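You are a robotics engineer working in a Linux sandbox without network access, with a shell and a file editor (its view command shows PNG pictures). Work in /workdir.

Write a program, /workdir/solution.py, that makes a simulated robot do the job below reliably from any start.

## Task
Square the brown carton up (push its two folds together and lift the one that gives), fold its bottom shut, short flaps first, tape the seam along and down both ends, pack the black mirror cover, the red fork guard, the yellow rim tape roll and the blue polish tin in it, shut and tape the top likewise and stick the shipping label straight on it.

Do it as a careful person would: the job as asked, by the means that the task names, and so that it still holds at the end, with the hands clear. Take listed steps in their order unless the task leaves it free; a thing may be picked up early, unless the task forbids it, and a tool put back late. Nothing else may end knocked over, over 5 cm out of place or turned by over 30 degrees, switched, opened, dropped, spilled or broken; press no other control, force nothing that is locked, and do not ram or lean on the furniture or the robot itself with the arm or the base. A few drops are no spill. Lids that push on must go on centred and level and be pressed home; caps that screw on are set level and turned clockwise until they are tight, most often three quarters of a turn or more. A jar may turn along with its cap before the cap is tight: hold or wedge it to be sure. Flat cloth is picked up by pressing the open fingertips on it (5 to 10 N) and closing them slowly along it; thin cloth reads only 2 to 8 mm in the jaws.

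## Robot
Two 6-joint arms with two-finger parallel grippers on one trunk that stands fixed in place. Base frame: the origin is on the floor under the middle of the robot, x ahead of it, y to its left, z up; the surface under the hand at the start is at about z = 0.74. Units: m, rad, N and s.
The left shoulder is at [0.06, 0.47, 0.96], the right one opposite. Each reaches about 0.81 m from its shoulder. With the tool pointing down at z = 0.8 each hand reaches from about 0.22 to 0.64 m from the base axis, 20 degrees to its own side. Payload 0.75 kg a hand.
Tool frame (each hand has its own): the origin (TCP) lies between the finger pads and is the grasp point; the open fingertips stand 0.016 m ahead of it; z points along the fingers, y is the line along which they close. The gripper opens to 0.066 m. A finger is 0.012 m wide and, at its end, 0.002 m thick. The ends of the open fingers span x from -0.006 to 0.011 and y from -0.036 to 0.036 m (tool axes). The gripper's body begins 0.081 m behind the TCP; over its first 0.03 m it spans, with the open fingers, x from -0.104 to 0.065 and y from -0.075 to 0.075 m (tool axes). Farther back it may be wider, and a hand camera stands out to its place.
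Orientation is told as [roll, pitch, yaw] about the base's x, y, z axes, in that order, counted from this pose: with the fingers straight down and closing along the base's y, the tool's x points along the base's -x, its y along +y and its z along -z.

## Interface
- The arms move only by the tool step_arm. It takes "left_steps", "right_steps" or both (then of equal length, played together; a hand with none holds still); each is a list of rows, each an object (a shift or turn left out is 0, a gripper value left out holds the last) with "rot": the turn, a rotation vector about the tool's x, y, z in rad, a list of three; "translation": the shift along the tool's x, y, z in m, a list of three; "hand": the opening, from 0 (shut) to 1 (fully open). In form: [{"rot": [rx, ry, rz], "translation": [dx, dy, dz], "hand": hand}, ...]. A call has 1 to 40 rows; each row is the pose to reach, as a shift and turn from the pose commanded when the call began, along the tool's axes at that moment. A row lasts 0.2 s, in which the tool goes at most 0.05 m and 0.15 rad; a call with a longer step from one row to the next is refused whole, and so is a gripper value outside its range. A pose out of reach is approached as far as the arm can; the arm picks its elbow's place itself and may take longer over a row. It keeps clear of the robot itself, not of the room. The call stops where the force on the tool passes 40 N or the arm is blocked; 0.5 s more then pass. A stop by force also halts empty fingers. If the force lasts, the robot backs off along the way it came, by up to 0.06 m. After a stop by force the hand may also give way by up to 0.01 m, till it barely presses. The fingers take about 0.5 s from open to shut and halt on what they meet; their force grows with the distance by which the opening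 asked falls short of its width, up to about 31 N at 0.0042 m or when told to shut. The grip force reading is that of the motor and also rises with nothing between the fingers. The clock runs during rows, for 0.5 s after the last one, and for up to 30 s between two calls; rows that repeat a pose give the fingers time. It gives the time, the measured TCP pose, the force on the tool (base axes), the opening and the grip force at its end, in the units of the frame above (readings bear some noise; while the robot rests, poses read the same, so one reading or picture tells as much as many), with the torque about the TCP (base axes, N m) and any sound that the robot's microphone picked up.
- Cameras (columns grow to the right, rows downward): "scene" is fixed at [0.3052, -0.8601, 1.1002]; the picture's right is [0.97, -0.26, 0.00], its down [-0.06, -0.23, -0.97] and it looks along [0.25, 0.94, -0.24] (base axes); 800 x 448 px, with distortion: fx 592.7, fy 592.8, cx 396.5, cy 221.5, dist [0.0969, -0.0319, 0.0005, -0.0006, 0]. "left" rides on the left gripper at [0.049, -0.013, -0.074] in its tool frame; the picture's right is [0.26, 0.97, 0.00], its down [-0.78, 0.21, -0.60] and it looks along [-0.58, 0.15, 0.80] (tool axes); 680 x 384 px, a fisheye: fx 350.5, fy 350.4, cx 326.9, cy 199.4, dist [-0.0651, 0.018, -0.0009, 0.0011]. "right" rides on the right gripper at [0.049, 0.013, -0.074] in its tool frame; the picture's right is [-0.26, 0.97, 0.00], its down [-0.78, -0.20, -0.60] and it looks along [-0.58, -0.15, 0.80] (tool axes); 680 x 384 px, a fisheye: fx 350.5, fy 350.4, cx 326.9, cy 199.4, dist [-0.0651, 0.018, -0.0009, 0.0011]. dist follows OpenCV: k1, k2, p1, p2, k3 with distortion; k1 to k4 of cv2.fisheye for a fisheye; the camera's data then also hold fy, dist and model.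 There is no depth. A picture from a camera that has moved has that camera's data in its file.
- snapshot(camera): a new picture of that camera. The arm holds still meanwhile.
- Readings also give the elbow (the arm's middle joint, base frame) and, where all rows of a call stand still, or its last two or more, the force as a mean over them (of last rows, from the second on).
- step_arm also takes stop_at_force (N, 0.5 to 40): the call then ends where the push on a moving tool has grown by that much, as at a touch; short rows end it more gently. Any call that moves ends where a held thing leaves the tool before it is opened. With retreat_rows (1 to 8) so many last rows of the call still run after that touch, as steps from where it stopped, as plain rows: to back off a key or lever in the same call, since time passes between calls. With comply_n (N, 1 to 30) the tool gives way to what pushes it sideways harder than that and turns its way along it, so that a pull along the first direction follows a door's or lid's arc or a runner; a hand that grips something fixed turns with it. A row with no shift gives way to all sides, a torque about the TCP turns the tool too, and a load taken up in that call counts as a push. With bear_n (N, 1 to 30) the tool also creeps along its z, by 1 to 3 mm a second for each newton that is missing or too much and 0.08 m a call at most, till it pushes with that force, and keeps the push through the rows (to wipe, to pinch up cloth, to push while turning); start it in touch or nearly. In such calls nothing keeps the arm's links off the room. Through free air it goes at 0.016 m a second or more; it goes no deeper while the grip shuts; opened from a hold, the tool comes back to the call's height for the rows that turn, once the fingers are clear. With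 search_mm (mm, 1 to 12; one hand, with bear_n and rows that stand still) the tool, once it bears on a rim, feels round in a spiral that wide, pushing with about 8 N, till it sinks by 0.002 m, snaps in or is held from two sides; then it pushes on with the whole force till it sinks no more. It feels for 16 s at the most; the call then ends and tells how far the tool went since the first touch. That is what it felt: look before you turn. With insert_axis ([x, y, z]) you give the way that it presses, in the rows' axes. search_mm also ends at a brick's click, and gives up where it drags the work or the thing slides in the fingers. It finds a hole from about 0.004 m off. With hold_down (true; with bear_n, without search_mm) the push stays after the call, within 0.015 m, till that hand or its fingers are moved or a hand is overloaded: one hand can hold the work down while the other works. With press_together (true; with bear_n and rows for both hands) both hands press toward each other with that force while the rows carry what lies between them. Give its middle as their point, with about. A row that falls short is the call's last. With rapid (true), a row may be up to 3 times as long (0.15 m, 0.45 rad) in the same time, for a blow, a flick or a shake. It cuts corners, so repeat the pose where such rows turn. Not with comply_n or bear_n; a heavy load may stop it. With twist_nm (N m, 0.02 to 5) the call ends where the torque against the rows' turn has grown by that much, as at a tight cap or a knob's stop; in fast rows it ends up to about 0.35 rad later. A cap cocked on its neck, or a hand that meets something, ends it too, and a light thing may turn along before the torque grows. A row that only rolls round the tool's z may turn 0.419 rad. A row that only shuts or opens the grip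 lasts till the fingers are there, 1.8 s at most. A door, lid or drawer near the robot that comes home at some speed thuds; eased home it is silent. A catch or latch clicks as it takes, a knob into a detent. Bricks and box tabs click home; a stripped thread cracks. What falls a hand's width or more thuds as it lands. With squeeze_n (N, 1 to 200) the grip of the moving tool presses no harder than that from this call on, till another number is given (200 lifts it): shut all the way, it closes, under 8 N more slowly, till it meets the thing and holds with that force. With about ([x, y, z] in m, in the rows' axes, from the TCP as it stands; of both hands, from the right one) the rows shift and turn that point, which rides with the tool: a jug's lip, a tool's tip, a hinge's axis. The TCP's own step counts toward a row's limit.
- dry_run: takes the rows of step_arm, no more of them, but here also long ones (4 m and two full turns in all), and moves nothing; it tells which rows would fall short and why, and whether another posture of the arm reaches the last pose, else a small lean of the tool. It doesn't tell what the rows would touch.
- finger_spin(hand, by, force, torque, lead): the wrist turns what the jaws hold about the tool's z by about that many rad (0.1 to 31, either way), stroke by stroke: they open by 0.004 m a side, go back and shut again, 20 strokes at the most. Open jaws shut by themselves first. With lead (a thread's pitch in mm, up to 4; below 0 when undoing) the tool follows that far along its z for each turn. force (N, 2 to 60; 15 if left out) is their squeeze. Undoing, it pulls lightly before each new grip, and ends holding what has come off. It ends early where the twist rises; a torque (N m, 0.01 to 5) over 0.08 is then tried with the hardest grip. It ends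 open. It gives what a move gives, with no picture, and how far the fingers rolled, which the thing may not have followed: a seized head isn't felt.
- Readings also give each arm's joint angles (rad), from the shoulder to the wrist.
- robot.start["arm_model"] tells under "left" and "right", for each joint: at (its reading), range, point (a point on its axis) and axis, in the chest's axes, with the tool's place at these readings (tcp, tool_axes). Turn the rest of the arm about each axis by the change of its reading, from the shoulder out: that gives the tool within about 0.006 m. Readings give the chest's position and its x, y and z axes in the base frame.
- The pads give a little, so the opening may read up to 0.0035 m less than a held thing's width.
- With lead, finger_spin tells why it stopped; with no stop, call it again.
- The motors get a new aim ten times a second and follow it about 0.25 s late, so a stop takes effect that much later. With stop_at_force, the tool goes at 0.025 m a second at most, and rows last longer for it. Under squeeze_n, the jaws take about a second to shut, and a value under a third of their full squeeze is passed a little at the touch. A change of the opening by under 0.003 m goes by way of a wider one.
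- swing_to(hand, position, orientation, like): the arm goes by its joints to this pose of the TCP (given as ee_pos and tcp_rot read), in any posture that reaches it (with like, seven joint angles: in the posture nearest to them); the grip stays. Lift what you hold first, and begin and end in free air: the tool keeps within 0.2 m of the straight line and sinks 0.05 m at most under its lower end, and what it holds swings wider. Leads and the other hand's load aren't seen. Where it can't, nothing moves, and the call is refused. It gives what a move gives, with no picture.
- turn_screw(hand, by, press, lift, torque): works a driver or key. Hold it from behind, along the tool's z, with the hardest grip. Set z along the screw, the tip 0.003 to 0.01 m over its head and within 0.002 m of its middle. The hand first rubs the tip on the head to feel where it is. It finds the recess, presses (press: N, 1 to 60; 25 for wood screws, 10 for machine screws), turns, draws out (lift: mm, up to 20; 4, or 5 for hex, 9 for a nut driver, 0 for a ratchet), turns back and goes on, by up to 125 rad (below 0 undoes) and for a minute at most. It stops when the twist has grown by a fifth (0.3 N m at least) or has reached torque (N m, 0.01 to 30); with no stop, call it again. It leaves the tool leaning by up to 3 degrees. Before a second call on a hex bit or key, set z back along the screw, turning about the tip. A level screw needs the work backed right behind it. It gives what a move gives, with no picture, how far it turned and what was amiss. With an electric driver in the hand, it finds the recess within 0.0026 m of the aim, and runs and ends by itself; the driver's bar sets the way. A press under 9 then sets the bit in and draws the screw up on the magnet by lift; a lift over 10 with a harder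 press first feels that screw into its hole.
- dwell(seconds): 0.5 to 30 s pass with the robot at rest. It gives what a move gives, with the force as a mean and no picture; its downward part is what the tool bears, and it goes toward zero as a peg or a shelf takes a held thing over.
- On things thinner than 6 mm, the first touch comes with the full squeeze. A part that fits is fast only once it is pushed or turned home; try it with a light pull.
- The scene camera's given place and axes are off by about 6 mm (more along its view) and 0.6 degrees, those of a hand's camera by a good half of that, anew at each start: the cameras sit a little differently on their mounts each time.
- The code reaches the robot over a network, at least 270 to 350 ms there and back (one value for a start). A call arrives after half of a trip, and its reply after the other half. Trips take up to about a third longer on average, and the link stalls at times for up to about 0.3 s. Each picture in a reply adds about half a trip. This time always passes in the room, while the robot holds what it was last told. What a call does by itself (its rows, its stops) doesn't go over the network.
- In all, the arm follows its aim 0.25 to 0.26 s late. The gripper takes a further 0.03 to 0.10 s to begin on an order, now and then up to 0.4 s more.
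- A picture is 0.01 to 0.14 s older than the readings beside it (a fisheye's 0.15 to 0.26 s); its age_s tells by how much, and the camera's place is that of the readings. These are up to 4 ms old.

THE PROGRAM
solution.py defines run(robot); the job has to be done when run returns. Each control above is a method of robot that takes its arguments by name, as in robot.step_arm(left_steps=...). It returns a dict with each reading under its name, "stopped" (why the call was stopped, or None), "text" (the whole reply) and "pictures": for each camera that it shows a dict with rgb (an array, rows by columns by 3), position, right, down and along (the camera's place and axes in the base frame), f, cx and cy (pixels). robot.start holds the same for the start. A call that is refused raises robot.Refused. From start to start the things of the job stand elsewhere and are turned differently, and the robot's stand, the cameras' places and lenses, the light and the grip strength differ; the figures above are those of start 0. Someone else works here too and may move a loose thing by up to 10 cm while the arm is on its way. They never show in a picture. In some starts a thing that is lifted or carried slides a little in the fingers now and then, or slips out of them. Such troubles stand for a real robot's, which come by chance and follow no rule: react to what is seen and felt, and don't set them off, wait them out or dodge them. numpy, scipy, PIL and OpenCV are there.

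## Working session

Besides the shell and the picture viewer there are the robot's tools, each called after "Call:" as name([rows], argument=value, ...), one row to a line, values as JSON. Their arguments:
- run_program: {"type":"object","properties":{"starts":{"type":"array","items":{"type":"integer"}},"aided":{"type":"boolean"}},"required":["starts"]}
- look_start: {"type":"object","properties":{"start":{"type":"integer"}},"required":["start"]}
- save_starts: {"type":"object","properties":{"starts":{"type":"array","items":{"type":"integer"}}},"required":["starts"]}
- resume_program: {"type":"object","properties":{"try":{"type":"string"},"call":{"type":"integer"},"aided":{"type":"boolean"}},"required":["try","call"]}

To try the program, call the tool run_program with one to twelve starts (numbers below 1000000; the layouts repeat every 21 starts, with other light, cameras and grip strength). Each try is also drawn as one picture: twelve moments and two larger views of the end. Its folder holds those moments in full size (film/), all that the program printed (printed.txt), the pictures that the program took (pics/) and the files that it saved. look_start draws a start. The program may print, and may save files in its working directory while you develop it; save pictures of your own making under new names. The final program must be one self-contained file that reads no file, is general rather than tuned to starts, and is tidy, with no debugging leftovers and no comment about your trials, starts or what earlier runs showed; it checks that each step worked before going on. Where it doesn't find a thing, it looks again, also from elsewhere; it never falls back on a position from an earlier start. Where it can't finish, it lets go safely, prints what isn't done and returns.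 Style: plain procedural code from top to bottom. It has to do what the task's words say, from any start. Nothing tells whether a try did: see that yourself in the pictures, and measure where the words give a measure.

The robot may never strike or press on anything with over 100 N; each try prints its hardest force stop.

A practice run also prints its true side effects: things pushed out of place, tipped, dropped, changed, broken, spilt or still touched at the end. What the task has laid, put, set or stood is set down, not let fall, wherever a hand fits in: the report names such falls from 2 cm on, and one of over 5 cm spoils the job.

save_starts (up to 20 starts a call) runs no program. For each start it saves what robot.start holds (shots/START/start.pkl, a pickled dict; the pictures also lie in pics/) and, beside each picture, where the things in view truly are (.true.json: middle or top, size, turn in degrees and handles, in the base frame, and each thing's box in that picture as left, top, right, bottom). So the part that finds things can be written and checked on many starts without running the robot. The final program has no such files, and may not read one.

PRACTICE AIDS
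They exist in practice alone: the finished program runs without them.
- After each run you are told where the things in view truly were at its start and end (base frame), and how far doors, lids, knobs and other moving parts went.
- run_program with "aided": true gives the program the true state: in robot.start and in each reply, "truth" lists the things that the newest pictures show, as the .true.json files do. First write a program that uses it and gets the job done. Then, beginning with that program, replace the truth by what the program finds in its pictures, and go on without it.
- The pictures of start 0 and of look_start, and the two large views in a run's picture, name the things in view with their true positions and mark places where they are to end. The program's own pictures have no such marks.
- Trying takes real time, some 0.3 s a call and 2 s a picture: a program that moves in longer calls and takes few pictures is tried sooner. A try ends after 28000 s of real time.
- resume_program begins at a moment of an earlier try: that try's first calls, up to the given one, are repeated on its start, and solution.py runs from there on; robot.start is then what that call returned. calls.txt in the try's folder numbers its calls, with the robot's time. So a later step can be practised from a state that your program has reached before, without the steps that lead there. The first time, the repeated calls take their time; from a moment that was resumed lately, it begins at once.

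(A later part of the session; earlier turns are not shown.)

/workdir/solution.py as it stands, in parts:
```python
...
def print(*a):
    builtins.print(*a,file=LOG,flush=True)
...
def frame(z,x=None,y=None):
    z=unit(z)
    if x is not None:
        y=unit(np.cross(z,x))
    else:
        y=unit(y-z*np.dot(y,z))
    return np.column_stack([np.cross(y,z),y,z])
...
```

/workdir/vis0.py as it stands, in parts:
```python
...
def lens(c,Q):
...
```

```bash
cd /workdir; mkdir -p src; cat > src/a_base.py <<'E'
from types import SimpleNamespace

import cv2
import numpy as np
from scipy.optimize import least_squares
from scipy.spatial.transform import Rotation

X, Y, Z = np.eye(3)
SIDE = {"left": 1, "right": -1}
TABLE = 0.74
DOWN = np.diag([-1.0, 1.0, -1.0])        # tool axes with the fingers straight down
JOINT_RANGE = np.array([[-3.0, 3.0], [-1.78, 1.19], [0.33, 3.07], [-3.0, 3.0], [-1.8, 2.16], [-3.0, 3.0]])
FRICTION = np.radians([0.25, 0.55, 0.45, 0.2, 0.22, 0.28])     # how far each joint trails its command
DROOP = np.radians([0.0, 0.0, 0.0, 0.0, 0.0, 0.0])

state = SimpleNamespace()


class Trouble(Exception):
    """A step that did not work and cannot be mended."""


# ---------------------------------------------------------------- geometry

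def vec(*a):
    return np.array(a, float)


def unit(v):
    return np.asarray(v, float) / np.linalg.norm(v)


def turn(axis, degrees):
    return Rotation.from_rotvec(unit(axis) * np.radians(degrees)).as_matrix()


def rotvec(R):
    return Rotation.from_matrix(R).as_rotvec()


def from_rotvec(v):
    return Rotation.from_rotvec(v).as_matrix()


def heading(v):
    return np.degrees(np.arctan2(v[1], v[0]))


def wrap(degrees, period=360):
    return (degrees + period / 2) % period - period / 2


def tool_axes(along, x):
    """Tool axes with the fingers along `along` and the camera's side toward `x`."""
    z = unit(along)
    y = unit(np.cross(z, x))
    return np.column_stack([np.cross(y, z), y, z])


def between(a, b, t):
    return a[0] + (b[0] - a[0]) * t, a[1] @ from_rotvec(rotvec(a[1].T @ b[1]) * t)


def placed(point, R, target):
    """The tool pose with axes R that has `point` (tool frame) at `target`."""
    return target - R @ point, R


def shifted(pose, by):
    return pose[0] + by, pose[1]


# ---------------------------------------------------------------- kinematics

def spin_z(a):
    return np.array([[np.cos(a), -np.sin(a), 0], [np.sin(a), np.cos(a), 0], [0, 0, 1]])


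def spin_y(a):
    return np.array([[np.cos(a), 0, np.sin(a)], [0, 1, 0], [-np.sin(a), 0, np.cos(a)]])


def forward(hand, q):
    s = SIDE[hand]
    R = spin_z(-s * q[0]) @ spin_y(q[1])
    p = vec(0.06, 0.47 * s, 0.96) + R @ vec(0.0595, 0, 0.3)
    R = R @ spin_y(q[2])
    p = p + 0.3 * R[:, 2]
    R = R @ spin_z(-s * q[3]) @ spin_y(q[4]) @ spin_z(-s * q[5])
    return p + 0.1997 * R[:, 2], R


def inverse(hand, pose, near=None):
    """Joint angles for a pose (the arm stretched where it is too far), wrist posture nearest to `near`."""
    p, R = pose
    s = SIDE[hand]
    w = p - 0.1997 * R[:, 2] - vec(0.06, 0.47 * s, 0.96)
    waist, out = np.arctan2(w[1], w[0]), np.hypot(w[0], w[1])
    upper, crank = np.hypot(0.0595, 0.3), np.arctan2(0.0595, 0.3)
    bend = np.arccos(np.clip((w @ w - upper ** 2 - 0.09) / (0.6 * upper), -1, 1))
    shoulder = np.arctan2(out, w[2]) - np.arctan2(0.3 * np.sin(bend), upper + 0.3 * np.cos(bend)) - crank
    M = (spin_z(waist) @ spin_y(shoulder + bend + crank)).T @ R
    q = vec(-s * waist, shoulder, bend + crank, -s * np.arctan2(M[1, 2], M[0, 2]),
            np.arccos(np.clip(M[2, 2], -1, 1)), -s * np.arctan2(M[2, 1], -M[2, 0]))
    if near is None:
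        return q
    options = [q, q * vec(1, 1, 1, 1, -1, 1) + vec(0, 0, 0, np.pi, 0, np.pi)]
    options = [near + wrap(o - near, 2 * np.pi) for o in options]
    return min(options, key=lambda o: np.abs(o - near).sum())


def joint_room(q):
    """How far the joints are from their ends; below 0 the pose is out of reach."""
    return min((q - JOINT_RANGE[:, 0]).min(), (JOINT_RANGE[:, 1] - q).min())


# ---------------------------------------------------------------- motion

def read_joints(hand):
    reply = state.reply
    pose = np.array(reply[hand + "_ee_pos"]), Rotation.from_euler("xyz", reply[hand + "_tcp_rot"]).as_matrix() @ DOWN
    return inverse(hand, pose, np.delete(np.array(reply[hand + "_joint angles"]), 2))


def where(hand):
    """The true pose of a hand."""
    return forward(hand, read_joints(hand) + state.arm[hand].offset)


def aim(hand):
    """The true pose that a hand was last sent to."""
    return forward(hand, state.arm[hand].target)


def width(hand):
    return state.reply[hand + "_width"]


def begin(robot):
    state.robot, state.reply, state.white = robot, robot.start, {}
    state.arm = {hand: SimpleNamespace(offset=np.zeros(6), mount=np.zeros(6)) for hand in SIDE}
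    for hand in SIDE:
        take_stock(hand)


def take_stock(hand):
    """Take the place where the arm has come to rest as its aim and its command."""
    arm = state.arm[hand]
    arm.command = forward(hand, read_joints(hand))
    arm.target = read_joints(hand) + arm.offset
    arm.trim, arm.way = np.zeros(6), np.zeros(6)


def lead(arm, q, trim):
    """Joint command that brings the soft joints to the true angles q."""
    change = q + trim - arm.target - arm.trim
    arm.way = np.clip(arm.way + change / np.radians(0.12), -1, 1)
    arm.target, arm.trim = q, trim
    return q + trim - arm.offset + DROOP + FRICTION * arm.way


def swing(hand, pose):
    """Go by the joints through free air; this also sets the command afresh."""
    arm = state.arm[hand]
    q = lead(arm, inverse(hand, pose), np.zeros(6))
    arm.command = p, R = forward(hand, q)
    state.reply = state.robot.swing_to(hand=hand, position=p.tolist(), like=np.insert(q, 2, 0.0).tolist(),
                                       orientation=Rotation.from_matrix(R @ DOWN).as_euler("xyz").tolist())


def play(commands, grip, options):
    """Send commanded poses as rows. Returns False where the robot stopped short of them."""
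    for first in range(0, len(next(iter(commands.values()))), 40):
        steps = {}
        for hand, poses in commands.items():
            p0, R0 = state.arm[hand].command
            opening = {"hand": grip[hand]} if hand in grip else {}
            steps[hand + "_steps"] = [dict(rot=rotvec(R0.T @ R).tolist(), translation=(R0.T @ (p - p0)).tolist(), **opening)
                                      for p, R in poses[first:first + 40]]
            state.arm[hand].command = poses[first:first + 40][-1]
        state.reply = state.robot.step_arm(**steps, **options)
        if state.reply["stopped"] or "out of reach" in state.reply["text"]:
            for hand in commands:
                take_stock(hand)
            return False
    return True


def go(ways, grip=None, pace=0.03, rest=0, **options):
    """Lead the hands through lists of true poses, side by side, at `pace` metres a row."""
    poses = {hand: [] for hand in ways}
    for k in range(len(next(iter(ways.values())))):
        legs = {hand: (ways[hand][k - 1] if k else aim(hand), ways[hand][k]) for hand in ways}
        rows = max(max(np.linalg.norm(b[0] - a[0]) / pace, np.linalg.norm(rotvec(a[1].T @ b[1])) / min(0.11, 6 * pace))
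                   for a, b in legs.values())
        rows = max(1, int(np.ceil(rows - 1e-6)))
        for hand, (a, b) in legs.items():
            poses[hand] += [between(a, b, (i + 1) / rows) for i in range(rows)]
    commands = {}
    for hand in ways:
        arm = state.arm[hand]
        commands[hand] = [forward(hand, lead(arm, inverse(hand, pose, arm.target), arm.trim)) for pose in poses[hand]]
        commands[hand] += commands[hand][-1:] * rest
    return play(commands, grip or {}, options)


def move(hand, *poses, grip=None, **options):
    return go({hand: list(poses)}, None if grip is None else {hand: grip}, **options)


def set_grip(hand, opening, **options):
    return play({hand: [state.arm[hand].command]}, {hand: opening}, options)


def settle(*hands, within=0.0015, rounds=2):
    """In free air: trim the joints till the hands truly are where they were sent."""
    for _ in range(rounds):
        commands = {}
        for hand in hands:
            arm = state.arm[hand]
            if np.linalg.norm(where(hand)[0] - aim(hand)[0]) > within:
                error = np.clip(arm.target - read_joints(hand) - arm.offset, -0.03, 0.03)
                error[np.abs(error) < np.radians(0.1)] = 0
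                goal = forward(hand, lead(arm, arm.target, arm.trim + error))
                commands[hand] = [between(arm.command, goal, 0.5), goal]
        if not commands:
            return
        play(commands, {}, {})
E
cat > src/b_vision.py <<'E'


# ---------------------------------------------------------------- cameras

def nominal_mount(hand):
    s = SIDE[hand]
    along = unit(vec(-0.577, 0.153 * s, 0.802))
    right = unit(np.cross(np.cross(along, vec(0.256 * s, 0.9666, 0)), along))
    return vec(0.0487, -0.0128 * s, -0.0738), np.column_stack([right, np.cross(along, right), along])


def mount(hand, error):
    p, R = nominal_mount(hand)
    return p + error[:3], from_rotvec(error[3:]) @ R


def camera_pose(view, offset, mount_error):
    p, R = forward(view.hand, view.joints + offset)
    at, axes = mount(view.hand, mount_error)
    return p + R @ at, R @ axes


def look(hand):
    """A picture from a hand's camera, with its true pose and its colours relative to the table's green."""
    picture = state.robot.snapshot(camera=hand)["pictures"][hand]
    at, axes = nominal_mount(hand)
    R = Rotation.from_matrix(np.column_stack([picture["right"], picture["down"], picture["along"]])).as_matrix() @ axes.T
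    view = SimpleNamespace(hand=hand, lens=picture, joints=inverse(hand, (picture["position"] - R @ at, R), read_joints(hand)))
    view.pose = camera_pose(view, state.arm[hand].offset, state.arm[hand].mount)
    view.rgb = cv2.GaussianBlur(picture["rgb"].astype(np.float32), (0, 0), 0.8)
    logs = np.log(cv2.GaussianBlur(view.rgb, (0, 0), 0.9) + 4)
    tone = np.dstack([logs[..., 0] - logs[..., 1], logs[..., 2] - logs[..., 1], logs[..., 1]])
    if hand not in state.white:
        green = (tone[..., 0] < -0.1) & (tone[..., 1] < -0.04) & (view.rgb[..., 1] > 45)
        state.white[hand] = np.median(tone[green], axis=0)
    view.tone = tone - state.white[hand].astype(np.float32)
    return view


def is_table(tone):
    return (np.hypot(tone[..., 0], tone[..., 1]) < 0.13) & (tone[..., 2] > -1.0)


def is_card(tone):
    return (tone[..., 0] > 0.37) & (tone[..., 0] < 0.66) & (tone[..., 1] < -0.05) & (tone[..., 1] > -0.4)


def project(view, points, pose=None):
    p, R = pose or view.pose
    c, k = view.lens, view.lens["dist"]
    Q = (np.atleast_2d(points) - p) @ R
    r = np.hypot(Q[:, 0], Q[:, 1]) + 1e-12
    t = np.arctan2(r, Q[:, 2])
    t2 = np.minimum(t * t, 2.5)
    s = t * (1 + t2 * (k[0] + t2 * (k[1] + t2 * (k[2] + t2 * k[3])))) / r
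    return np.column_stack([Q[:, 0] * s * c["f"] + c["cx"], Q[:, 1] * s * c["fy"] + c["cy"]])


def rays(view, pixels):
    c, k = view.lens, view.lens["dist"]
    pixels = np.atleast_2d(pixels)
    x, y = (pixels[:, 0] - c["cx"]) / c["f"], (pixels[:, 1] - c["cy"]) / c["fy"]
    t = d = np.hypot(x, y) + 1e-12
    for _ in range(10):
        t = d / (1 + t ** 2 * (k[0] + t ** 2 * (k[1] + t ** 2 * (k[2] + t ** 2 * k[3]))))
    return np.column_stack([x / d * np.sin(t), y / d * np.sin(t), np.cos(t)]) @ view.pose[1].T


def on_level(view, pixels, z):
    d = rays(view, pixels)
    return view.pose[0] + d * ((z - view.pose[0][2]) / np.minimum(d[:, 2], -1e-3))[:, None]


def sample(image, pixels, outside=0.0):
    """Picture values at an array of pixels (rows by columns by 2)."""
    pixels = pixels.astype(np.float32)
    return cv2.remap(image, pixels[..., 0], pixels[..., 1], cv2.INTER_LINEAR, borderValue=(outside,) * 3)


def dotted(lines, spacing=0.006):
    """Points along lines (from, to, outward) with each point's direction and outward side."""
    parts = []
    for a, b, out in lines:
        n = max(3, int(np.linalg.norm(b - a) / spacing))
        parts.append((np.linspace(a, b, n), np.tile(unit(b - a), (n, 1)), np.tile(out, (n, 1))))
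    return [np.concatenate(column) for column in zip(*parts)]


def find_edges(view, dots, reach, strength, pose=None):
    """Seek the edge across each dot, up to `reach` pixels away. Gives its pixel, its normal and whether it was found.

    strength(rgb, tone) scores each place of the profiles, which run outward in half pixels."""
    points, along, out = dots
    middle = project(view, points, pose)
    normal = (project(view, points + along * 1e-4, pose) - middle)[:, ::-1] * vec(1, -1)
    normal /= np.linalg.norm(normal, axis=1, keepdims=True) + 1e-12
    normal *= np.where(((project(view, points + out * 1e-4, pose) - middle) * normal).sum(1) < 0, -1, 1)[:, None]
    steps = np.arange(-reach - 8, reach + 8.1, 0.5)
    pixels = middle[:, None] + normal[:, None] * steps[None, :, None]
    score = strength(sample(view.rgb, pixels), sample(view.tone, pixels, -9.0))
    k, best = np.arange(len(points)), score[:, 16:-16].argmax(1) + 16
    a, b, c = score[k, best - 1], score[k, best], score[k, best + 1]
    fine = np.where((a > 0) & (c > 0), np.clip((a - c) / np.minimum(2 * (a - 2 * b + c), -1e-6), -1, 1), 0)
    return middle + normal * (steps[best] + 0.5 * fine)[:, None], normal, b > 1


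def misfit(view, points, edges, pose=None):
    pixels, normal, found = edges
    return ((project(view, points, pose) - pixels) * normal).sum(1) * found


def ahead(profiles, pixels):
    """The profiles' values so many pixels farther out."""
    return np.roll(profiles, -int(2 * pixels), axis=1)


def fall(profiles):
    return ahead(profiles, -1) - ahead(profiles, 1)


def card_on_table(rgb, tone):
    card, table = is_card(tone), is_table(tone)
    return fall(rgb[..., 0]) / 10 * (ahead(card, -3) & ahead(card, -5) & (ahead(table, 3) | ahead(table, 6)))


def finger_edge(rgb, tone):
    light = rgb.max(2)
    return -fall(light) / 8 * (ahead(tone[..., 2], -3) < -0.55)


# ---------------------------------------------------------------- calibration

def finger_dots():
    """Outline of the open fingertips, in the tool frame."""
    lines = []
    for s in (1, -1):
        back, a, b, pad = (vec(x, y * s, z) for x, y, z in ((0.014, 0.0487, -0.012), (0.0094, 0.0331, 0.016),
                                                          (-0.001, 0.033, 0.016), (-0.0116, 0.0359, -0.014)))
        lines += [(0.8 * a + 0.2 * b, 0.2 * a + 0.8 * b, vec(0, -s, 1)), (0.9 * b + 0.1 * pad, pad, vec(-1, -s, 0)),
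                  (0.9 * a + 0.1 * back, back, vec(1, 0, 0.5))]
    return dotted(lines, 0.0015)


def flat_dots(place):
    """Outline of the flat carton's upper face; place is (x, y, heading from its right fold to its left)."""
    lines = [(vec(-0.1795, -0.045, 0.0128), vec(-0.1795, 0.045, 0.0128), -X)]
    for s in (1, -1):
        lines += [(vec(0.173, 0.123 * s, 0.0075), vec(0.037, 0.123 * s, 0.012), Y * s),
                  (vec(0.023, 0.1266 * s, 0.0128), vec(-0.17, 0.1266 * s, 0.0128), Y * s),
                  (vec(0.1785, 0.055 * s, 0.0072), vec(0.1785, 0.118 * s, 0.0072), X),
                  (vec(-0.1756, 0.058 * s, 0.0128), vec(-0.1756, 0.12 * s, 0.0128), -X)]
    points, along, out = (a @ spin_z(np.radians(place[2])).T for a in dotted(lines))
    return points + vec(place[0], place[1], TABLE), along, out


def survey(views, test, z, cell=0.005):
    """A map of the table at height z: +1 where `test` holds, -1 where bare table shows. Rows go along x."""
    xs, ys = np.arange(0.05, 0.85, cell), np.arange(-0.55, 0.7, cell)
    grid = np.dstack([*np.meshgrid(xs, ys, indexing="ij"), np.full((len(xs), len(ys)), z)])
    votes = np.zeros(grid.shape[:2], np.float32)
    for view in views:
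        tone = sample(view.tone, project(view, grid.reshape(-1, 3)).reshape(len(xs), len(ys), 2), -9.0)
        votes += test(tone).astype(np.float32) - is_table(tone)
    return np.sign(votes), grid


def rough_flat(views):
    """Where the flat carton lies, to a centimetre or two, or None."""
    votes, grid = survey(views, is_card, TABLE + 0.01)
    span = np.arange(-56, 57) * 0.005
    dx, dy = np.meshgrid(span, span, indexing="ij")
    best = (0.3, None)
    for angle in range(30, 151, 3):
        a, b = unit(turn(Z, angle) @ X)[:2]
        beyond = np.maximum(np.abs(dx * a + dy * b) - 0.179, np.abs(dy * a - dx * b) - 0.125)
        kernel = (beyond < 0) - 0.7 * ((beyond > 0) & (beyond < 0.03))
        score = cv2.filter2D(votes, -1, (kernel / (beyond < 0).sum()).astype(np.float32), borderType=cv2.BORDER_CONSTANT)
        i, j = np.unravel_index(score.argmax(), score.shape)
        if score[i, j] > best[0]:
            best = (score[i, j], vec(grid[i, j, 0], grid[i, j, 1], angle))
    return best[1]


def facing(hand, R, target, distance):
    """The tool pose with axes R whose camera looks at `target`, drawn toward the shoulder till it is in reach."""
    at, axes = nominal_mount(hand)
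    pose = placed(at + axes[:, 2] * distance, R, target)
    home = vec(0.33, 0.33 * SIDE[hand], 1.0)
    for t in np.linspace(0, 1, 21):
        trial = pose[0] + (home - pose[0]) * t, R
        if joint_room(inverse(hand, trial)) > 0.1:
            break
    return trial


def park(hand):
    move(hand, (vec(0.3, 0.42 * SIDE[hand], 1.04), DOWN))


def mount_shift(views):
    """How the camera sits on its hand, from the fingertips' outline in the mean of the pictures."""
    mean = SimpleNamespace(lens=views[0].lens, rgb=np.mean([v.rgb for v in views], 0), tone=np.mean([v.tone for v in views], 0))
    dots, error = finger_dots(), np.zeros(6)
    for reach in (25, 14, 6, 3):
        edges = find_edges(mean, dots, reach, finger_edge, mount(views[0].hand, error))
        error = least_squares(lambda e: np.r_[misfit(mean, dots[0], edges, mount(views[0].hand, e)), e[:3] / 0.002, e[3:] / 0.003],
                              error, loss="soft_l1").x
    return error, lambda e: misfit(mean, dots[0], edges, mount(views[0].hand, e))


def fit_arms(views, place):
    """Joint offsets, camera mounts and the flat carton's place from pictures of it. Also gives each picture's fit."""
    fingers = {hand: mount_shift([v for v in views if v.hand == hand]) for hand in SIDE}
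    part = {"left": slice(3, 15), "right": slice(15, 27)}
    spread = np.r_[np.radians([0.6, 0.6, 0.6, 2.5, 1.5, 3.0]), [0.004] * 3, [0.006] * 3]
    x = np.r_[place, np.zeros(6), fingers["left"][0], np.zeros(6), fingers["right"][0]]

    def pose(view, x):
        return camera_pose(view, x[part[view.hand]][:6], x[part[view.hand]][6:])

    def errors(x):
        points = flat_dots(x[:3])[0]
        return np.concatenate([misfit(v, points, e, pose(v, x)) * 0.5 for v, e in zip(views, edges)]
                              + [np.r_[fingers[hand][1](x[part[hand]][6:]), x[part[hand]] / spread] for hand in SIDE])

    for reach in (45, 25, 12, 5, 3):
        dots = flat_dots(x[:3])
        edges = [find_edges(v, dots, reach, card_on_table, pose(v, x)) for v in views]
        x = least_squares(errors, x, loss="soft_l1", f_scale=max(1.0, reach / 10), max_nfev=8,
                          x_scale=np.r_[0.01, 0.01, 1, spread, spread]).x
    dots = flat_dots(x[:3])
    edges = [find_edges(v, dots, 20, card_on_table, pose(v, x)) for v in views]
    fits = [(np.abs(misfit(v, dots[0], e, pose(v, x)))[e[2]] < 2.5).sum() / max(e[2].sum(), 20) for v, e in zip(views, edges)]
    return x[:3], {hand: x[part[hand]] for hand in SIDE}, np.array(fits)


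def overview():
    """Pictures of the whole table from above."""
    views = []
    for y, yaw in ((0.36, 0), (0.2, -35)):
        go({hand: [(vec(0.38, y * s, 1.06), turn(Z, yaw * s) @ turn(Y, 25) @ DOWN)] for hand, s in SIDE.items()}, rest=1)
        views += [look(hand) for hand in SIDE]
    return views


def calibrate():
    """Learn the arms' true joint angles and camera mounts from the flat carton. Gives the carton's place."""
    for hand in SIDE:
        swing(hand, (vec(0.33, 0.36 * SIDE[hand], 1.06), DOWN))
    for _ in range(3):
        place = rough_flat(overview())
        if place is None:
            continue
        views = []
        for hand, s in SIDE.items():
            park("right" if hand == "left" else "left")
            for lean, pitch, roll in ((55, 0, -20), (50, -15, -90), (20, 15, -80), (5, 20, 0), (30, 0, 50), (60, 10, 60)):
                R = turn(X, -lean * s) @ turn(Y, pitch) @ DOWN @ turn(Z, roll * s)
                pose = facing(hand, R, vec(place[0], place[1], TABLE), 0.33)
                move(hand, (np.maximum(pose[0], vec(0.24, -1, 0.89)), R), rest=1)
                views.append(look(hand))
        park("right")
        place, arms, fits = fit_arms(views, place)
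        if fits.min() > 0.6:
            for hand in SIDE:
                arm = state.arm[hand]
                arm.offset, arm.mount = arms[hand][:6], arms[hand][6:]
                arm.target = arm.target + arm.offset
            return place
    raise Trouble("the flat carton was not found")
E
cat > src/z_dev.py <<'E'


# ================= DEV ONLY
import builtins, pickle, time
np.set_printoptions(precision=3, suppress=True, linewidth=170)
LOG = open('log.txt', 'w') if __name__ != 'dev' else None
def log(*a):
    builtins.print(*a, file=LOG, flush=True)
DEV = SimpleNamespace(n=0, verbose=True, pics=[])
class Spy:
    def __init__(self, robot): self.r = robot; self.start = robot.start; self.Refused = robot.Refused
    def __getattr__(self, name):
        def call(**kw):
            r = getattr(self.r, name)(**kw); DEV.n += 1; DEV.last = r
            extra = [l for l in r['text'].split('\n') if not l.startswith(('t:', 'left_', 'right_', 'chest', 'left joints', 'right joints', 'taken'))]
            if extra and name != 'snapshot': log('   !! #%d' % DEV.n, extra)
            return r
        return call
def truth(r=None):
    return {t['name'].replace('brown carton ', ''): t for t in (r or DEV.last).get('truth', [])}
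def show(tag='', what=('wall', 'flap', 'carton', 'gun'), hands='lr'):
    out = []
    for n, t in sorted(truth().items()):
        if not any(w in n for w in what): continue
        if 'now' in t: out.append('%s %d' % (''.join(w[0] for w in n.split()).upper(), t['now']))
        else: out.append('%s %s y%d t%s' % (n.split()[-1], t.get('centre', t.get('top')), t['yaw'], t.get('tilt')))
    hs = []
    for h in SIDE:
        if h[0] in hands: hs.append('%s e%s F%s w%.0f' % (h[0].upper(), ((where(h)[0] - aim(h)[0]) * 1000).round(0).astype(int), np.round(state.reply[h + '_ft_force']).astype(int), width(h) * 1000))
    log('#%d %s' % (DEV.n, tag), ' '.join(hs), '|', ', '.join(out))
def snap(c='scene'):
    return state.robot.snapshot(camera=c)
def set_cal(cal):
    for h in SIDE:
        a = state.arm[h]; a.offset, a.mount = np.radians(cal[h][:6]), np.array(cal[h][6:]) / 1000; a.target = a.target + a.offset
def get_cal():
    return {h: np.r_[np.degrees(state.arm[h].offset), state.arm[h].mount * 1000].round(2).tolist() for h in SIDE}
E
cat > mk <<'E'
#!/bin/bash
cd /workdir; cat src/[a-y]*.py src/z_dev.py > dev.py; cat dev.py cals.py exp.py > solution.py; python3 -m py_compile solution.py
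E
chmod +x mk; echo "CAL={}" > cals.py
cat > exp.py <<'E'
def run(robot):
    begin(Spy(robot)); DEV.last=robot.start
    global fit_arms, rough_flat, play
    f0,r0,p0=fit_arms,rough_flat,play
    lag=[]
    def fit_arms(v,p):
        t=time.time(); r=f0(v,p); log('fit',p,r[0],r[2],time.time()-t); return r
    def play(c,g,o):
        r=p0(c,g,o)
        for h in c:
            a=state.arm[h]; lag.append((h,a.target-a.offset,read_joints(h),inverse(h,a.command,a.target),a.way.copy()))
        return r
    place=calibrate()
    log(get_cal())
    for h in SIDE:
        for p in ([.4,.2,.9],[.35,.15,.95],[.45,.3,.86],[.45,.3,.88]):
            move(h,(vec(*p)*vec(1,SIDE[h],1),turn(X,-30*SIDE[h])@DOWN)); show('mv',(),h[0])
            settle(h,rounds=1,within=0.0005); show('  s1',(),h[0])
            settle(h,rounds=1,within=0.0005); show('  s2',(),h[0])
    pickle.dump(lag,open('lag.pkl','wb'))
E
./mk
```

```text
(no output)
```

Call:
run_program(starts=[6,3,11], aided=true)

```text
start 6: the program ran to its end; ended at 101 s after 59 calls; force stops 0; side effects: none; picture: runs/009_start6/film.png
truly, at the start (base frame, m): brown carton middle [0.447, 0.105, 0.742], turned -88.0 degrees; black mirror cover middle [0.383, 0.372, 0.755], turned 114.0 degrees; brown carton inside top [0.402, 0.103, 0.818], turned -88.0 degrees; red fork guard middle [0.524, 0.421, 0.753], turned 157.0 degrees; yellow rim tape roll middle [0.654, 0.414, 0.75], turned 48.0 degrees; blue polish tin middle [0.567, 0.31, 0.754], turned 28.0 degrees; shipping label middle [0.673, -0.23, 0.815], turned -87.0 degrees; brown carton back bottom flap middle [0.363, -0.048, 0.751], turned to 0.0 degrees (shut 90.0, open 0.0); brown carton right bottom flap middle [0.368,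 -0.078, 0.744], turned to -0.0 degrees (shut 90.0, open 0.0); brown carton front bottom flap middle [0.358, 0.102, 0.742], turned to 0.0 degrees (shut 90.0, open 0.0); brown carton back wall middle [0.452, -0.045, 0.751], turned to 178.0 degrees (shut 90.0, open 0.0); brown carton left bottom flap middle [0.361, 0.132, 0.748], turned to 0.0 degrees (shut 90.0, open 0.0); brown carton right wall middle [0.453, -0.075, 0.744], turned to 2.0 degrees (shut 90.0, open 0.0); brown carton left wall middle [0.446, 0.135, 0.748], turned to 2.0 degrees (shut 90.0, open 0.0); brown carton back top flap middle [0.541, -0.042, 0.751], turned to 0.0 degrees (shut 90.0, open 0.0); brown carton right top flap middle [0.538, -0.072, 0.744], turned to -0.0 degrees (shut 90.0, open 0.0)
truly, at the end (base frame, m): brown carton middle [0.447, 0.105, 0.742], turned -88.0 degrees; black mirror cover middle [0.383, 0.372, 0.755], turned 114.0 degrees; brown carton inside top [0.402, 0.103, 0.818], turned -88.0 degrees; red fork guard middle [0.524, 0.421, 0.753], turned 157.0 degrees; yellow rim tape roll middle [0.654, 0.414, 0.75], turned 48.0 degrees; blue polish tin middle [0.567, 0.31, 0.754], turned 28.0 degrees; shipping label middle [0.673, -0.23, 0.815], turned -87.0 degrees; red tape gun middle [0.45, -0.289, 0.769], turned -4.0 degrees; brown carton left wall middle [0.446, 0.135, 0.748], turned to 2.0 degrees (shut 90.0, open 0.0); brown carton left top flap middle [0.531, 0.138, 0.748], turned to 0.0 degrees (shut 90.0, open 0.0); brown carton left bottom flap middle [0.361, 0.132, 0.748], turned to 0.0 degrees (shut 90.0, open 0.0); brown carton front top flap middle [0.536, 0.108, 0.742], turned to 0.0 degrees (shut 90.0, open 0.0); brown carton front bottom flap middle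 [0.358, 0.102, 0.742], turned to 0.0 degrees (shut 90.0, open 0.0); brown carton right wall middle [0.453, -0.075, 0.744], turned to 2.0 degrees (shut 90.0, open 0.0); brown carton right bottom flap middle [0.368, -0.078, 0.744], turned to -0.0 degrees (shut 90.0, open 0.0); brown carton right top flap middle [0.538, -0.072, 0.744], turned to -0.0 degrees (shut 90.0, open 0.0)
truly, parts that move: brown carton back bottom flap turns from 90 (shut) to 0 (open) degrees: 0 at the start, 0 to 0 on the way, 0 at the end; brown carton right bottom flap turns from 90 (shut) to 0 (open) degrees: -0 at the start, -0 to -0 on the way, -0 at the end; brown carton front bottom flap turns from 90 (shut) to 0 (open) degrees: 0 at the start, 0 to 0 on the way, 0 at the end; brown carton back wall turns from 90 (shut) to 0 (open) degrees: 178 at the start, 178 to 178 on the way, 178 at the end; brown carton left bottom flap turns from 90 (shut) to 0 (open) degrees: 0 at the start, 0 to 0 on the way, 0 at the end; brown carton right wall turns from 90 (shut) to 0 (open) degrees: 2 at the start, 2 to 2 on the way, 2 at the end; brown carton left wall turns from 90 (shut) to 0 (open) degrees: 2 at the start, 2 to 2 on the way, 2 at the end; brown carton back top flap turns from 90 (shut) to 0 (open) degrees: 0 at the start, 0 to 0 on the way, 0 at the end

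start 3: the program ran to its end; ended at 102 s after 59 calls; force stops 0; side effects: none; picture: runs/009_start3/film.png
truly, at the start (base frame, m): brown carton middle [0.38, 0.145, 0.742], turned -90.0 degrees; black mirror cover middle [0.309, 0.455, 0.755], turned -99.0 degrees; brown carton inside top [0.335, 0.145, 0.818], turned -90.0 degrees; red fork guard middle [0.476, 0.427, 0.753], turned 81.0 degrees; yellow rim tape roll middle [0.571, 0.298, 0.75], turned 113.0 degrees; blue polish tin middle [0.444, 0.308, 0.754], turned 96.0 degrees; shipping label middle [0.535, -0.185, 0.815], turned -90.0 degrees; brown carton back bottom flap middle [0.291, -0.005, 0.751], turned to 0.0 degrees (shut 90.0, open 0.0); brown carton right bottom flap middle [0.295, -0.035, 0.744], turned to -0.0 degrees (shut 90.0, open 0.0); brown carton back wall middle [0.38, -0.005, 0.751], turned to 178.0 degrees (shut 90.0, open 0.0); brown carton right wall middle [0.38, -0.035, 0.744], turned to 2.0 degrees (shut 90.0, open 0.0); brown carton front bottom flap middle [0.291, 0.145, 0.742], turned to 0.0 degrees (shut 90.0, open 0.0); brown carton left bottom flap middle [0.295, 0.175, 0.748], turned to 0.0 degrees (shut 90.0, open 0.0); brown carton back top flap middle [0.469, -0.005, 0.751], turned to 0.0 degrees (shut 90.0, open 0.0); brown carton right top flap middle [0.465, -0.035, 0.744], turned to -0.0 degrees (shut 90.0, open 0.0); brown carton left wall middle [0.38, 0.175, 0.748], turned to 2.0 degrees (shut 90.0, open 0.0)
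truly, at the end (base frame, m): brown carton middle [0.38, 0.145, 0.742], turned -90.0 degrees; black mirror cover middle [0.309, 0.455, 0.755], turned -99.0 degrees; brown carton inside top [0.335, 0.145, 0.818], turned -90.0 degrees; red fork guard middle [0.476, 0.427, 0.753], turned 81.0 degrees; yellow rim tape roll middle [0.571, 0.298, 0.75], turned 113.0 degrees; blue polish tin middle [0.444, 0.308, 0.754], turned 96.0 degrees; shipping label middle [0.535, -0.185, 0.815], turned -90.0 degrees; red tape gun middle [0.364, -0.271, 0.769], turned 10.0 degrees; brown carton left top flap middle [0.465, 0.175, 0.748], turned to 0.0 degrees (shut 90.0, open 0.0); brown carton left wall middle [0.38, 0.175, 0.748], turned to 2.0 degrees (shut 90.0, open 0.0); label feeder middle [0.561, -0.185, 0.777], turned -90.0 degrees; brown carton front top flap middle [0.469, 0.145, 0.742], turned to 0.0 degrees (shut 90.0, open 0.0); brown carton left bottom flap middle [0.295, 0.175, 0.748], turned to 0.0 degrees (shut 90.0, open 0.0); brown carton front bottom flap middle [0.291, 0.145, 0.742], turned to 0.0 degrees (shut 90.0, open 0.0); brown carton right top flap middle [0.465, -0.035, 0.744], turned to -0.0 degrees (shut 90.0, open 0.0); brown carton right wall middle [0.38, -0.035, 0.744], turned to 2.0 degrees (shut 90.0, open 0.0)
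truly, parts that move: brown carton back bottom flap turns from 90 (shut) to 0 (open) degrees: 0 at the start, 0 to 0 on the way, 0 at the end; brown carton right bottom flap turns from 90 (shut) to 0 (open) degrees: -0 at the start, -0 to -0 on the way, -0 at the end; brown carton back wall turns from 90 (shut) to 0 (open) degrees: 178 at the start, 178 to 178 on the way, 178 at the end; brown carton right wall turns from 90 (shut) to 0 (open) degrees: 2 at the start, 2 to 2 on the way, 2 at the end; brown carton front bottom flap turns from 90 (shut) to 0 (open) degrees: 0 at the start, 0 to 0 on the way, 0 at the end; brown carton left bottom flap turns from 90 (shut) to 0 (open) degrees: 0 at the start, 0 to 0 on the way, 0 at the end; brown carton back top flap turns from 90 (shut) to 0 (open) degrees: 0 at the start, 0 to 0 on the way, 0 at the end; brown carton right top flap turns from 90 (shut) to 0 (open) degrees: -0 at the start, -0 to -0 on the way, -0 at the end

start 11: the program ran to its end; ended at 99 s after 59 calls; force stops 0; side effects: none; picture: runs/009_start11/film.png
truly, at the start (base frame, m): brown carton middle [0.299, 0.18, 0.742], turned -89.0 degrees; black mirror cover middle [0.553, 0.352, 0.755], turned 3.0 degrees; brown carton inside top [0.254, 0.179, 0.818], turned -89.0 degrees; red fork guard middle [0.315, 0.454, 0.753], turned 25.0 degrees; yellow rim tape roll middle [0.622, 0.435, 0.75], turned -134.0 degrees; blue polish tin middle [0.534, 0.205, 0.754], turned -145.0 degrees; shipping label middle [0.588, -0.155, 0.815], turned -86.0 degrees; brown carton back wall middle [0.301, 0.03, 0.751], turned to 178.0 degrees (shut 90.0, open 0.0); brown carton back bottom flap middle [0.212, 0.029, 0.751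], turned to 0.0 degrees (shut 90.0, open 0.0); brown carton back top flap middle [0.39, 0.031, 0.751], turned to 0.0 degrees (shut 90.0, open 0.0); brown carton front bottom flap middle [0.21, 0.179, 0.742], turned to 0.0 degrees (shut 90.0, open 0.0); brown carton left wall middle [0.299, 0.21, 0.748], turned to 2.0 degrees (shut 90.0, open 0.0); brown carton front top flap middle [0.388, 0.181, 0.742], turned to 0.0 degrees (shut 90.0, open 0.0); brown carton left bottom flap middle [0.214, 0.209, 0.748], turned to 0.0 degrees (shut 90.0, open 0.0); brown carton left top flap middle [0.384, 0.211, 0.748], turned to 0.0 degrees (shut 90.0, open 0.0); red tape gun middle [0.376, -0.252, 0.769], turned 6.0 degrees
truly, at the end (base frame, m): brown carton middle [0.299, 0.18, 0.742], turned -89.0 degrees; black mirror cover middle [0.553, 0.352, 0.755], turned 3.0 degrees; brown carton inside top [0.254, 0.179, 0.818], turned -89.0 degrees; red fork guard middle [0.315, 0.454, 0.753], turned 25.0 degrees; yellow rim tape roll middle [0.622, 0.435, 0.75], turned -134.0 degrees; blue polish tin middle [0.534, 0.205, 0.754], turned -145.0 degrees; shipping label middle [0.588, -0.155, 0.815], turned -86.0 degrees; red tape gun middle [0.376, -0.252, 0.769], turned 6.0 degrees; brown carton left top flap middle [0.384, 0.211, 0.748], turned to 0.0 degrees (shut 90.0, open 0.0); brown carton front top flap middle [0.388, 0.181, 0.742], turned to 0.0 degrees (shut 90.0, open 0.0); brown carton left wall middle [0.299, 0.21, 0.748], turned to 2.0 degrees (shut 90.0, open 0.0); label feeder middle [0.614, -0.153, 0.777], turned -86.0 degrees; brown carton left bottom flap middle [0.214, 0.209, 0.748], turned to 0.0 degrees (shut 90.0, open 0.0); red tail lamp middle [0.391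, -0.554, 0.76], turned -90.0 degrees; green indicator lamp middle [0.521, -0.554, 0.76], turned -90.0 degrees; brown carton front bottom flap middle [0.21, 0.179, 0.742], turned to 0.0 degrees (shut 90.0, open 0.0)
truly, parts that move: brown carton back wall turns from 90 (shut) to 0 (open) degrees: 178 at the start, 178 to 178 on the way, 178 at the end; brown carton back bottom flap turns from 90 (shut) to 0 (open) degrees: 0 at the start, 0 to 0 on the way, 0 at the end; brown carton back top flap turns from 90 (shut) to 0 (open) degrees: 0 at the start, 0 to 0 on the way, 0 at the end; brown carton front bottom flap turns from 90 (shut) to 0 (open) degrees: 0 at the start, 0 to 0 on the way, 0 at the end; brown carton left wall turns from 90 (shut) to 0 (open) degrees: 2 at the start, 2 to 2 on the way, 2 at the end; brown carton front top flap turns from 90 (shut) to 0 (open) degrees: 0 at the start, 0 to 0 on the way, 0 at the end; brown carton left bottom flap turns from 90 (shut) to 0 (open) degrees: 0 at the start, 0 to 0 on the way, 0 at the end; brown carton left top flap turns from 90 (shut) to 0 (open) degrees: 0 at the start, 0 to 0 on the way, 0 at the end
```

```bash
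cd /workdir; for d in runs/009*; do echo $d; head -8 $d/log.txt; cat $d/printed.txt | tail; done; tail -18 runs/009_start3/log.txt
```

```text
runs/009_start11
fit [ 0.295  0.085 93.   ] [ 0.302  0.104 90.748] [1.    1.    1.    1.    1.    1.    1.    1.    1.    1.    0.986 0.754] 2.38352370262146
{'left': [1.05, 0.37, -0.61, -2.57, -0.49, 1.34, 0.97, -1.52, 1.82, 3.51, -2.94, -1.37], 'right': [-0.58, -0.06, -0.37, 1.85, 0.61, 0.28, 0.91, -1.44, 4.12, -1.28, -4.73, -6.04]}
#36 mv L e[-1  2 -8] F[-4  2  2] w66 | 
#37   s1 L e[ 1 -2  2] F[ 2 -2 -1] w66 | 
#38   s2 L e[-1  1  0] F[ 4 -1 -2] w66 | 
#39 mv L e[ 0  4 -3] F[ 0  1 -2] w66 | 
#40   s1 L e[ 0 -1  1] F[ 2  0 -2] w66 | 
#41   s2 L e[-2  0  1] F[-3  2 -1] w66 | 
runs/009_start3
fit [ 0.375  0.065 87.   ] [ 0.381  0.074 90.896] [0.983 1.    1.    1.    0.84  1.    0.944 1.    1.    1.    0.974 0.813] 2.9466662406921387
{'left': [-0.76, 0.2, -0.32, -0.03, 1.28, -1.99, -3.09, 0.24, 1.33, -8.44, -11.84, 1.98], 'right': [0.74, 0.21, -0.37, 0.5, -2.14, 1.9, -0.84, -1.07, -3.13, 2.68, -0.42, -4.31]}
#36 mv L e[-4  3 -9] F[-3  2  1] w66 | 
#37   s1 L e[-1 -3 -1] F[-1  0 -2] w66 | 
#38   s2 L e[3 2 0] F[ 4 -2  0] w66 | 
#39 mv L e[1 2 0] F[ 1  0 -2] w66 | 
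#40   s1 L e[1 0 2] F[-3  3 -1] w66 | 
#41   s2 L e[ 1 -1  0] F[1 0 2] w66 | 
runs/009_start6
fit [ 0.445  0.005 93.   ] [ 0.449  0.033 92.786] [0.967 1.    1.    1.    0.804 1.    0.922 1.    1.    1.    0.99  0.837] 1.9304513931274414
{'left': [0.37, -0.08, 0.39, -2.58, 0.96, 3.9, 1.88, -0.67, -2.62, -0.43, 1.41, -4.27], 'right': [0.68, 0.59, -1.08, 0.24, -0.48, -0.6, -1.86, -0.82, -1.94, -6.53, -0.53, 1.11]}
#36 mv L e[ -5   3 -10] F[-4  3  0] w66 | 
#37   s1 L e[-1 -1 -1] F[-1  0 -2] w66 | 
#38   s2 L e[1 1 0] F[ 2 -1 -2] w66 | 
#39 mv L e[-1  0  0] F[-1  1 -3] w66 | 
#40   s1 L e[ 0 -1  1] F[-3  2 -1] w66 | 
#41   s2 L e[ 0  0 -1] F[-4  3  0] w66 | 
#42 mv L e[1 3 0] F[-4  2  0] w66 | 
#43   s1 L e[ 2 -2  0] F[ 2 -1  1] w66 | 
#44   s2 L e[-3 -1 -2] F[ 4  0 -2] w66 | 
#45 mv L e[-3  0 -2] F[ 0 -1 -4] w66 | 
#46   s1 L e[2 0 2] F[ 2  0 -2] w66 | 
#47   s2 L e[-1  1  1] F[-4  0  0] w66 | 
#48 mv R e[ -5  -3 -10] F[-4 -3  0] w66 | 
#49   s1 R e[-2  2 -1] F[ 0  0 -3] w66 | 
#50   s2 R e[ 3 -1  0] F[ 0  0 -2] w66 | 
#51 mv R e[ 1 -1  1] F[ 0  0 -3] w66 | 
#52   s1 R e[2 0 2] F[-2 -3 -1] w66 | 
#53   s2 R e[-2  1 -1] F[0 1 2] w66 | 
#54 mv R e[-1  1 -1] F[-5  0  0] w66 | 
#55   s1 R e[-1  1 -2] F[-1  0 -3] w66 | 
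#56   s2 R e[2 1 0] F[ 3  0 -2] w66 | 
#57 mv R e[-1  0 -1] F[-1  0 -3] w66 | 
#58   s1 R e[0 0 1] F[-1  0 -3] w66 | 
#59   s2 R e[2 1 2] F[ 6  2 -1] w66 | 
```

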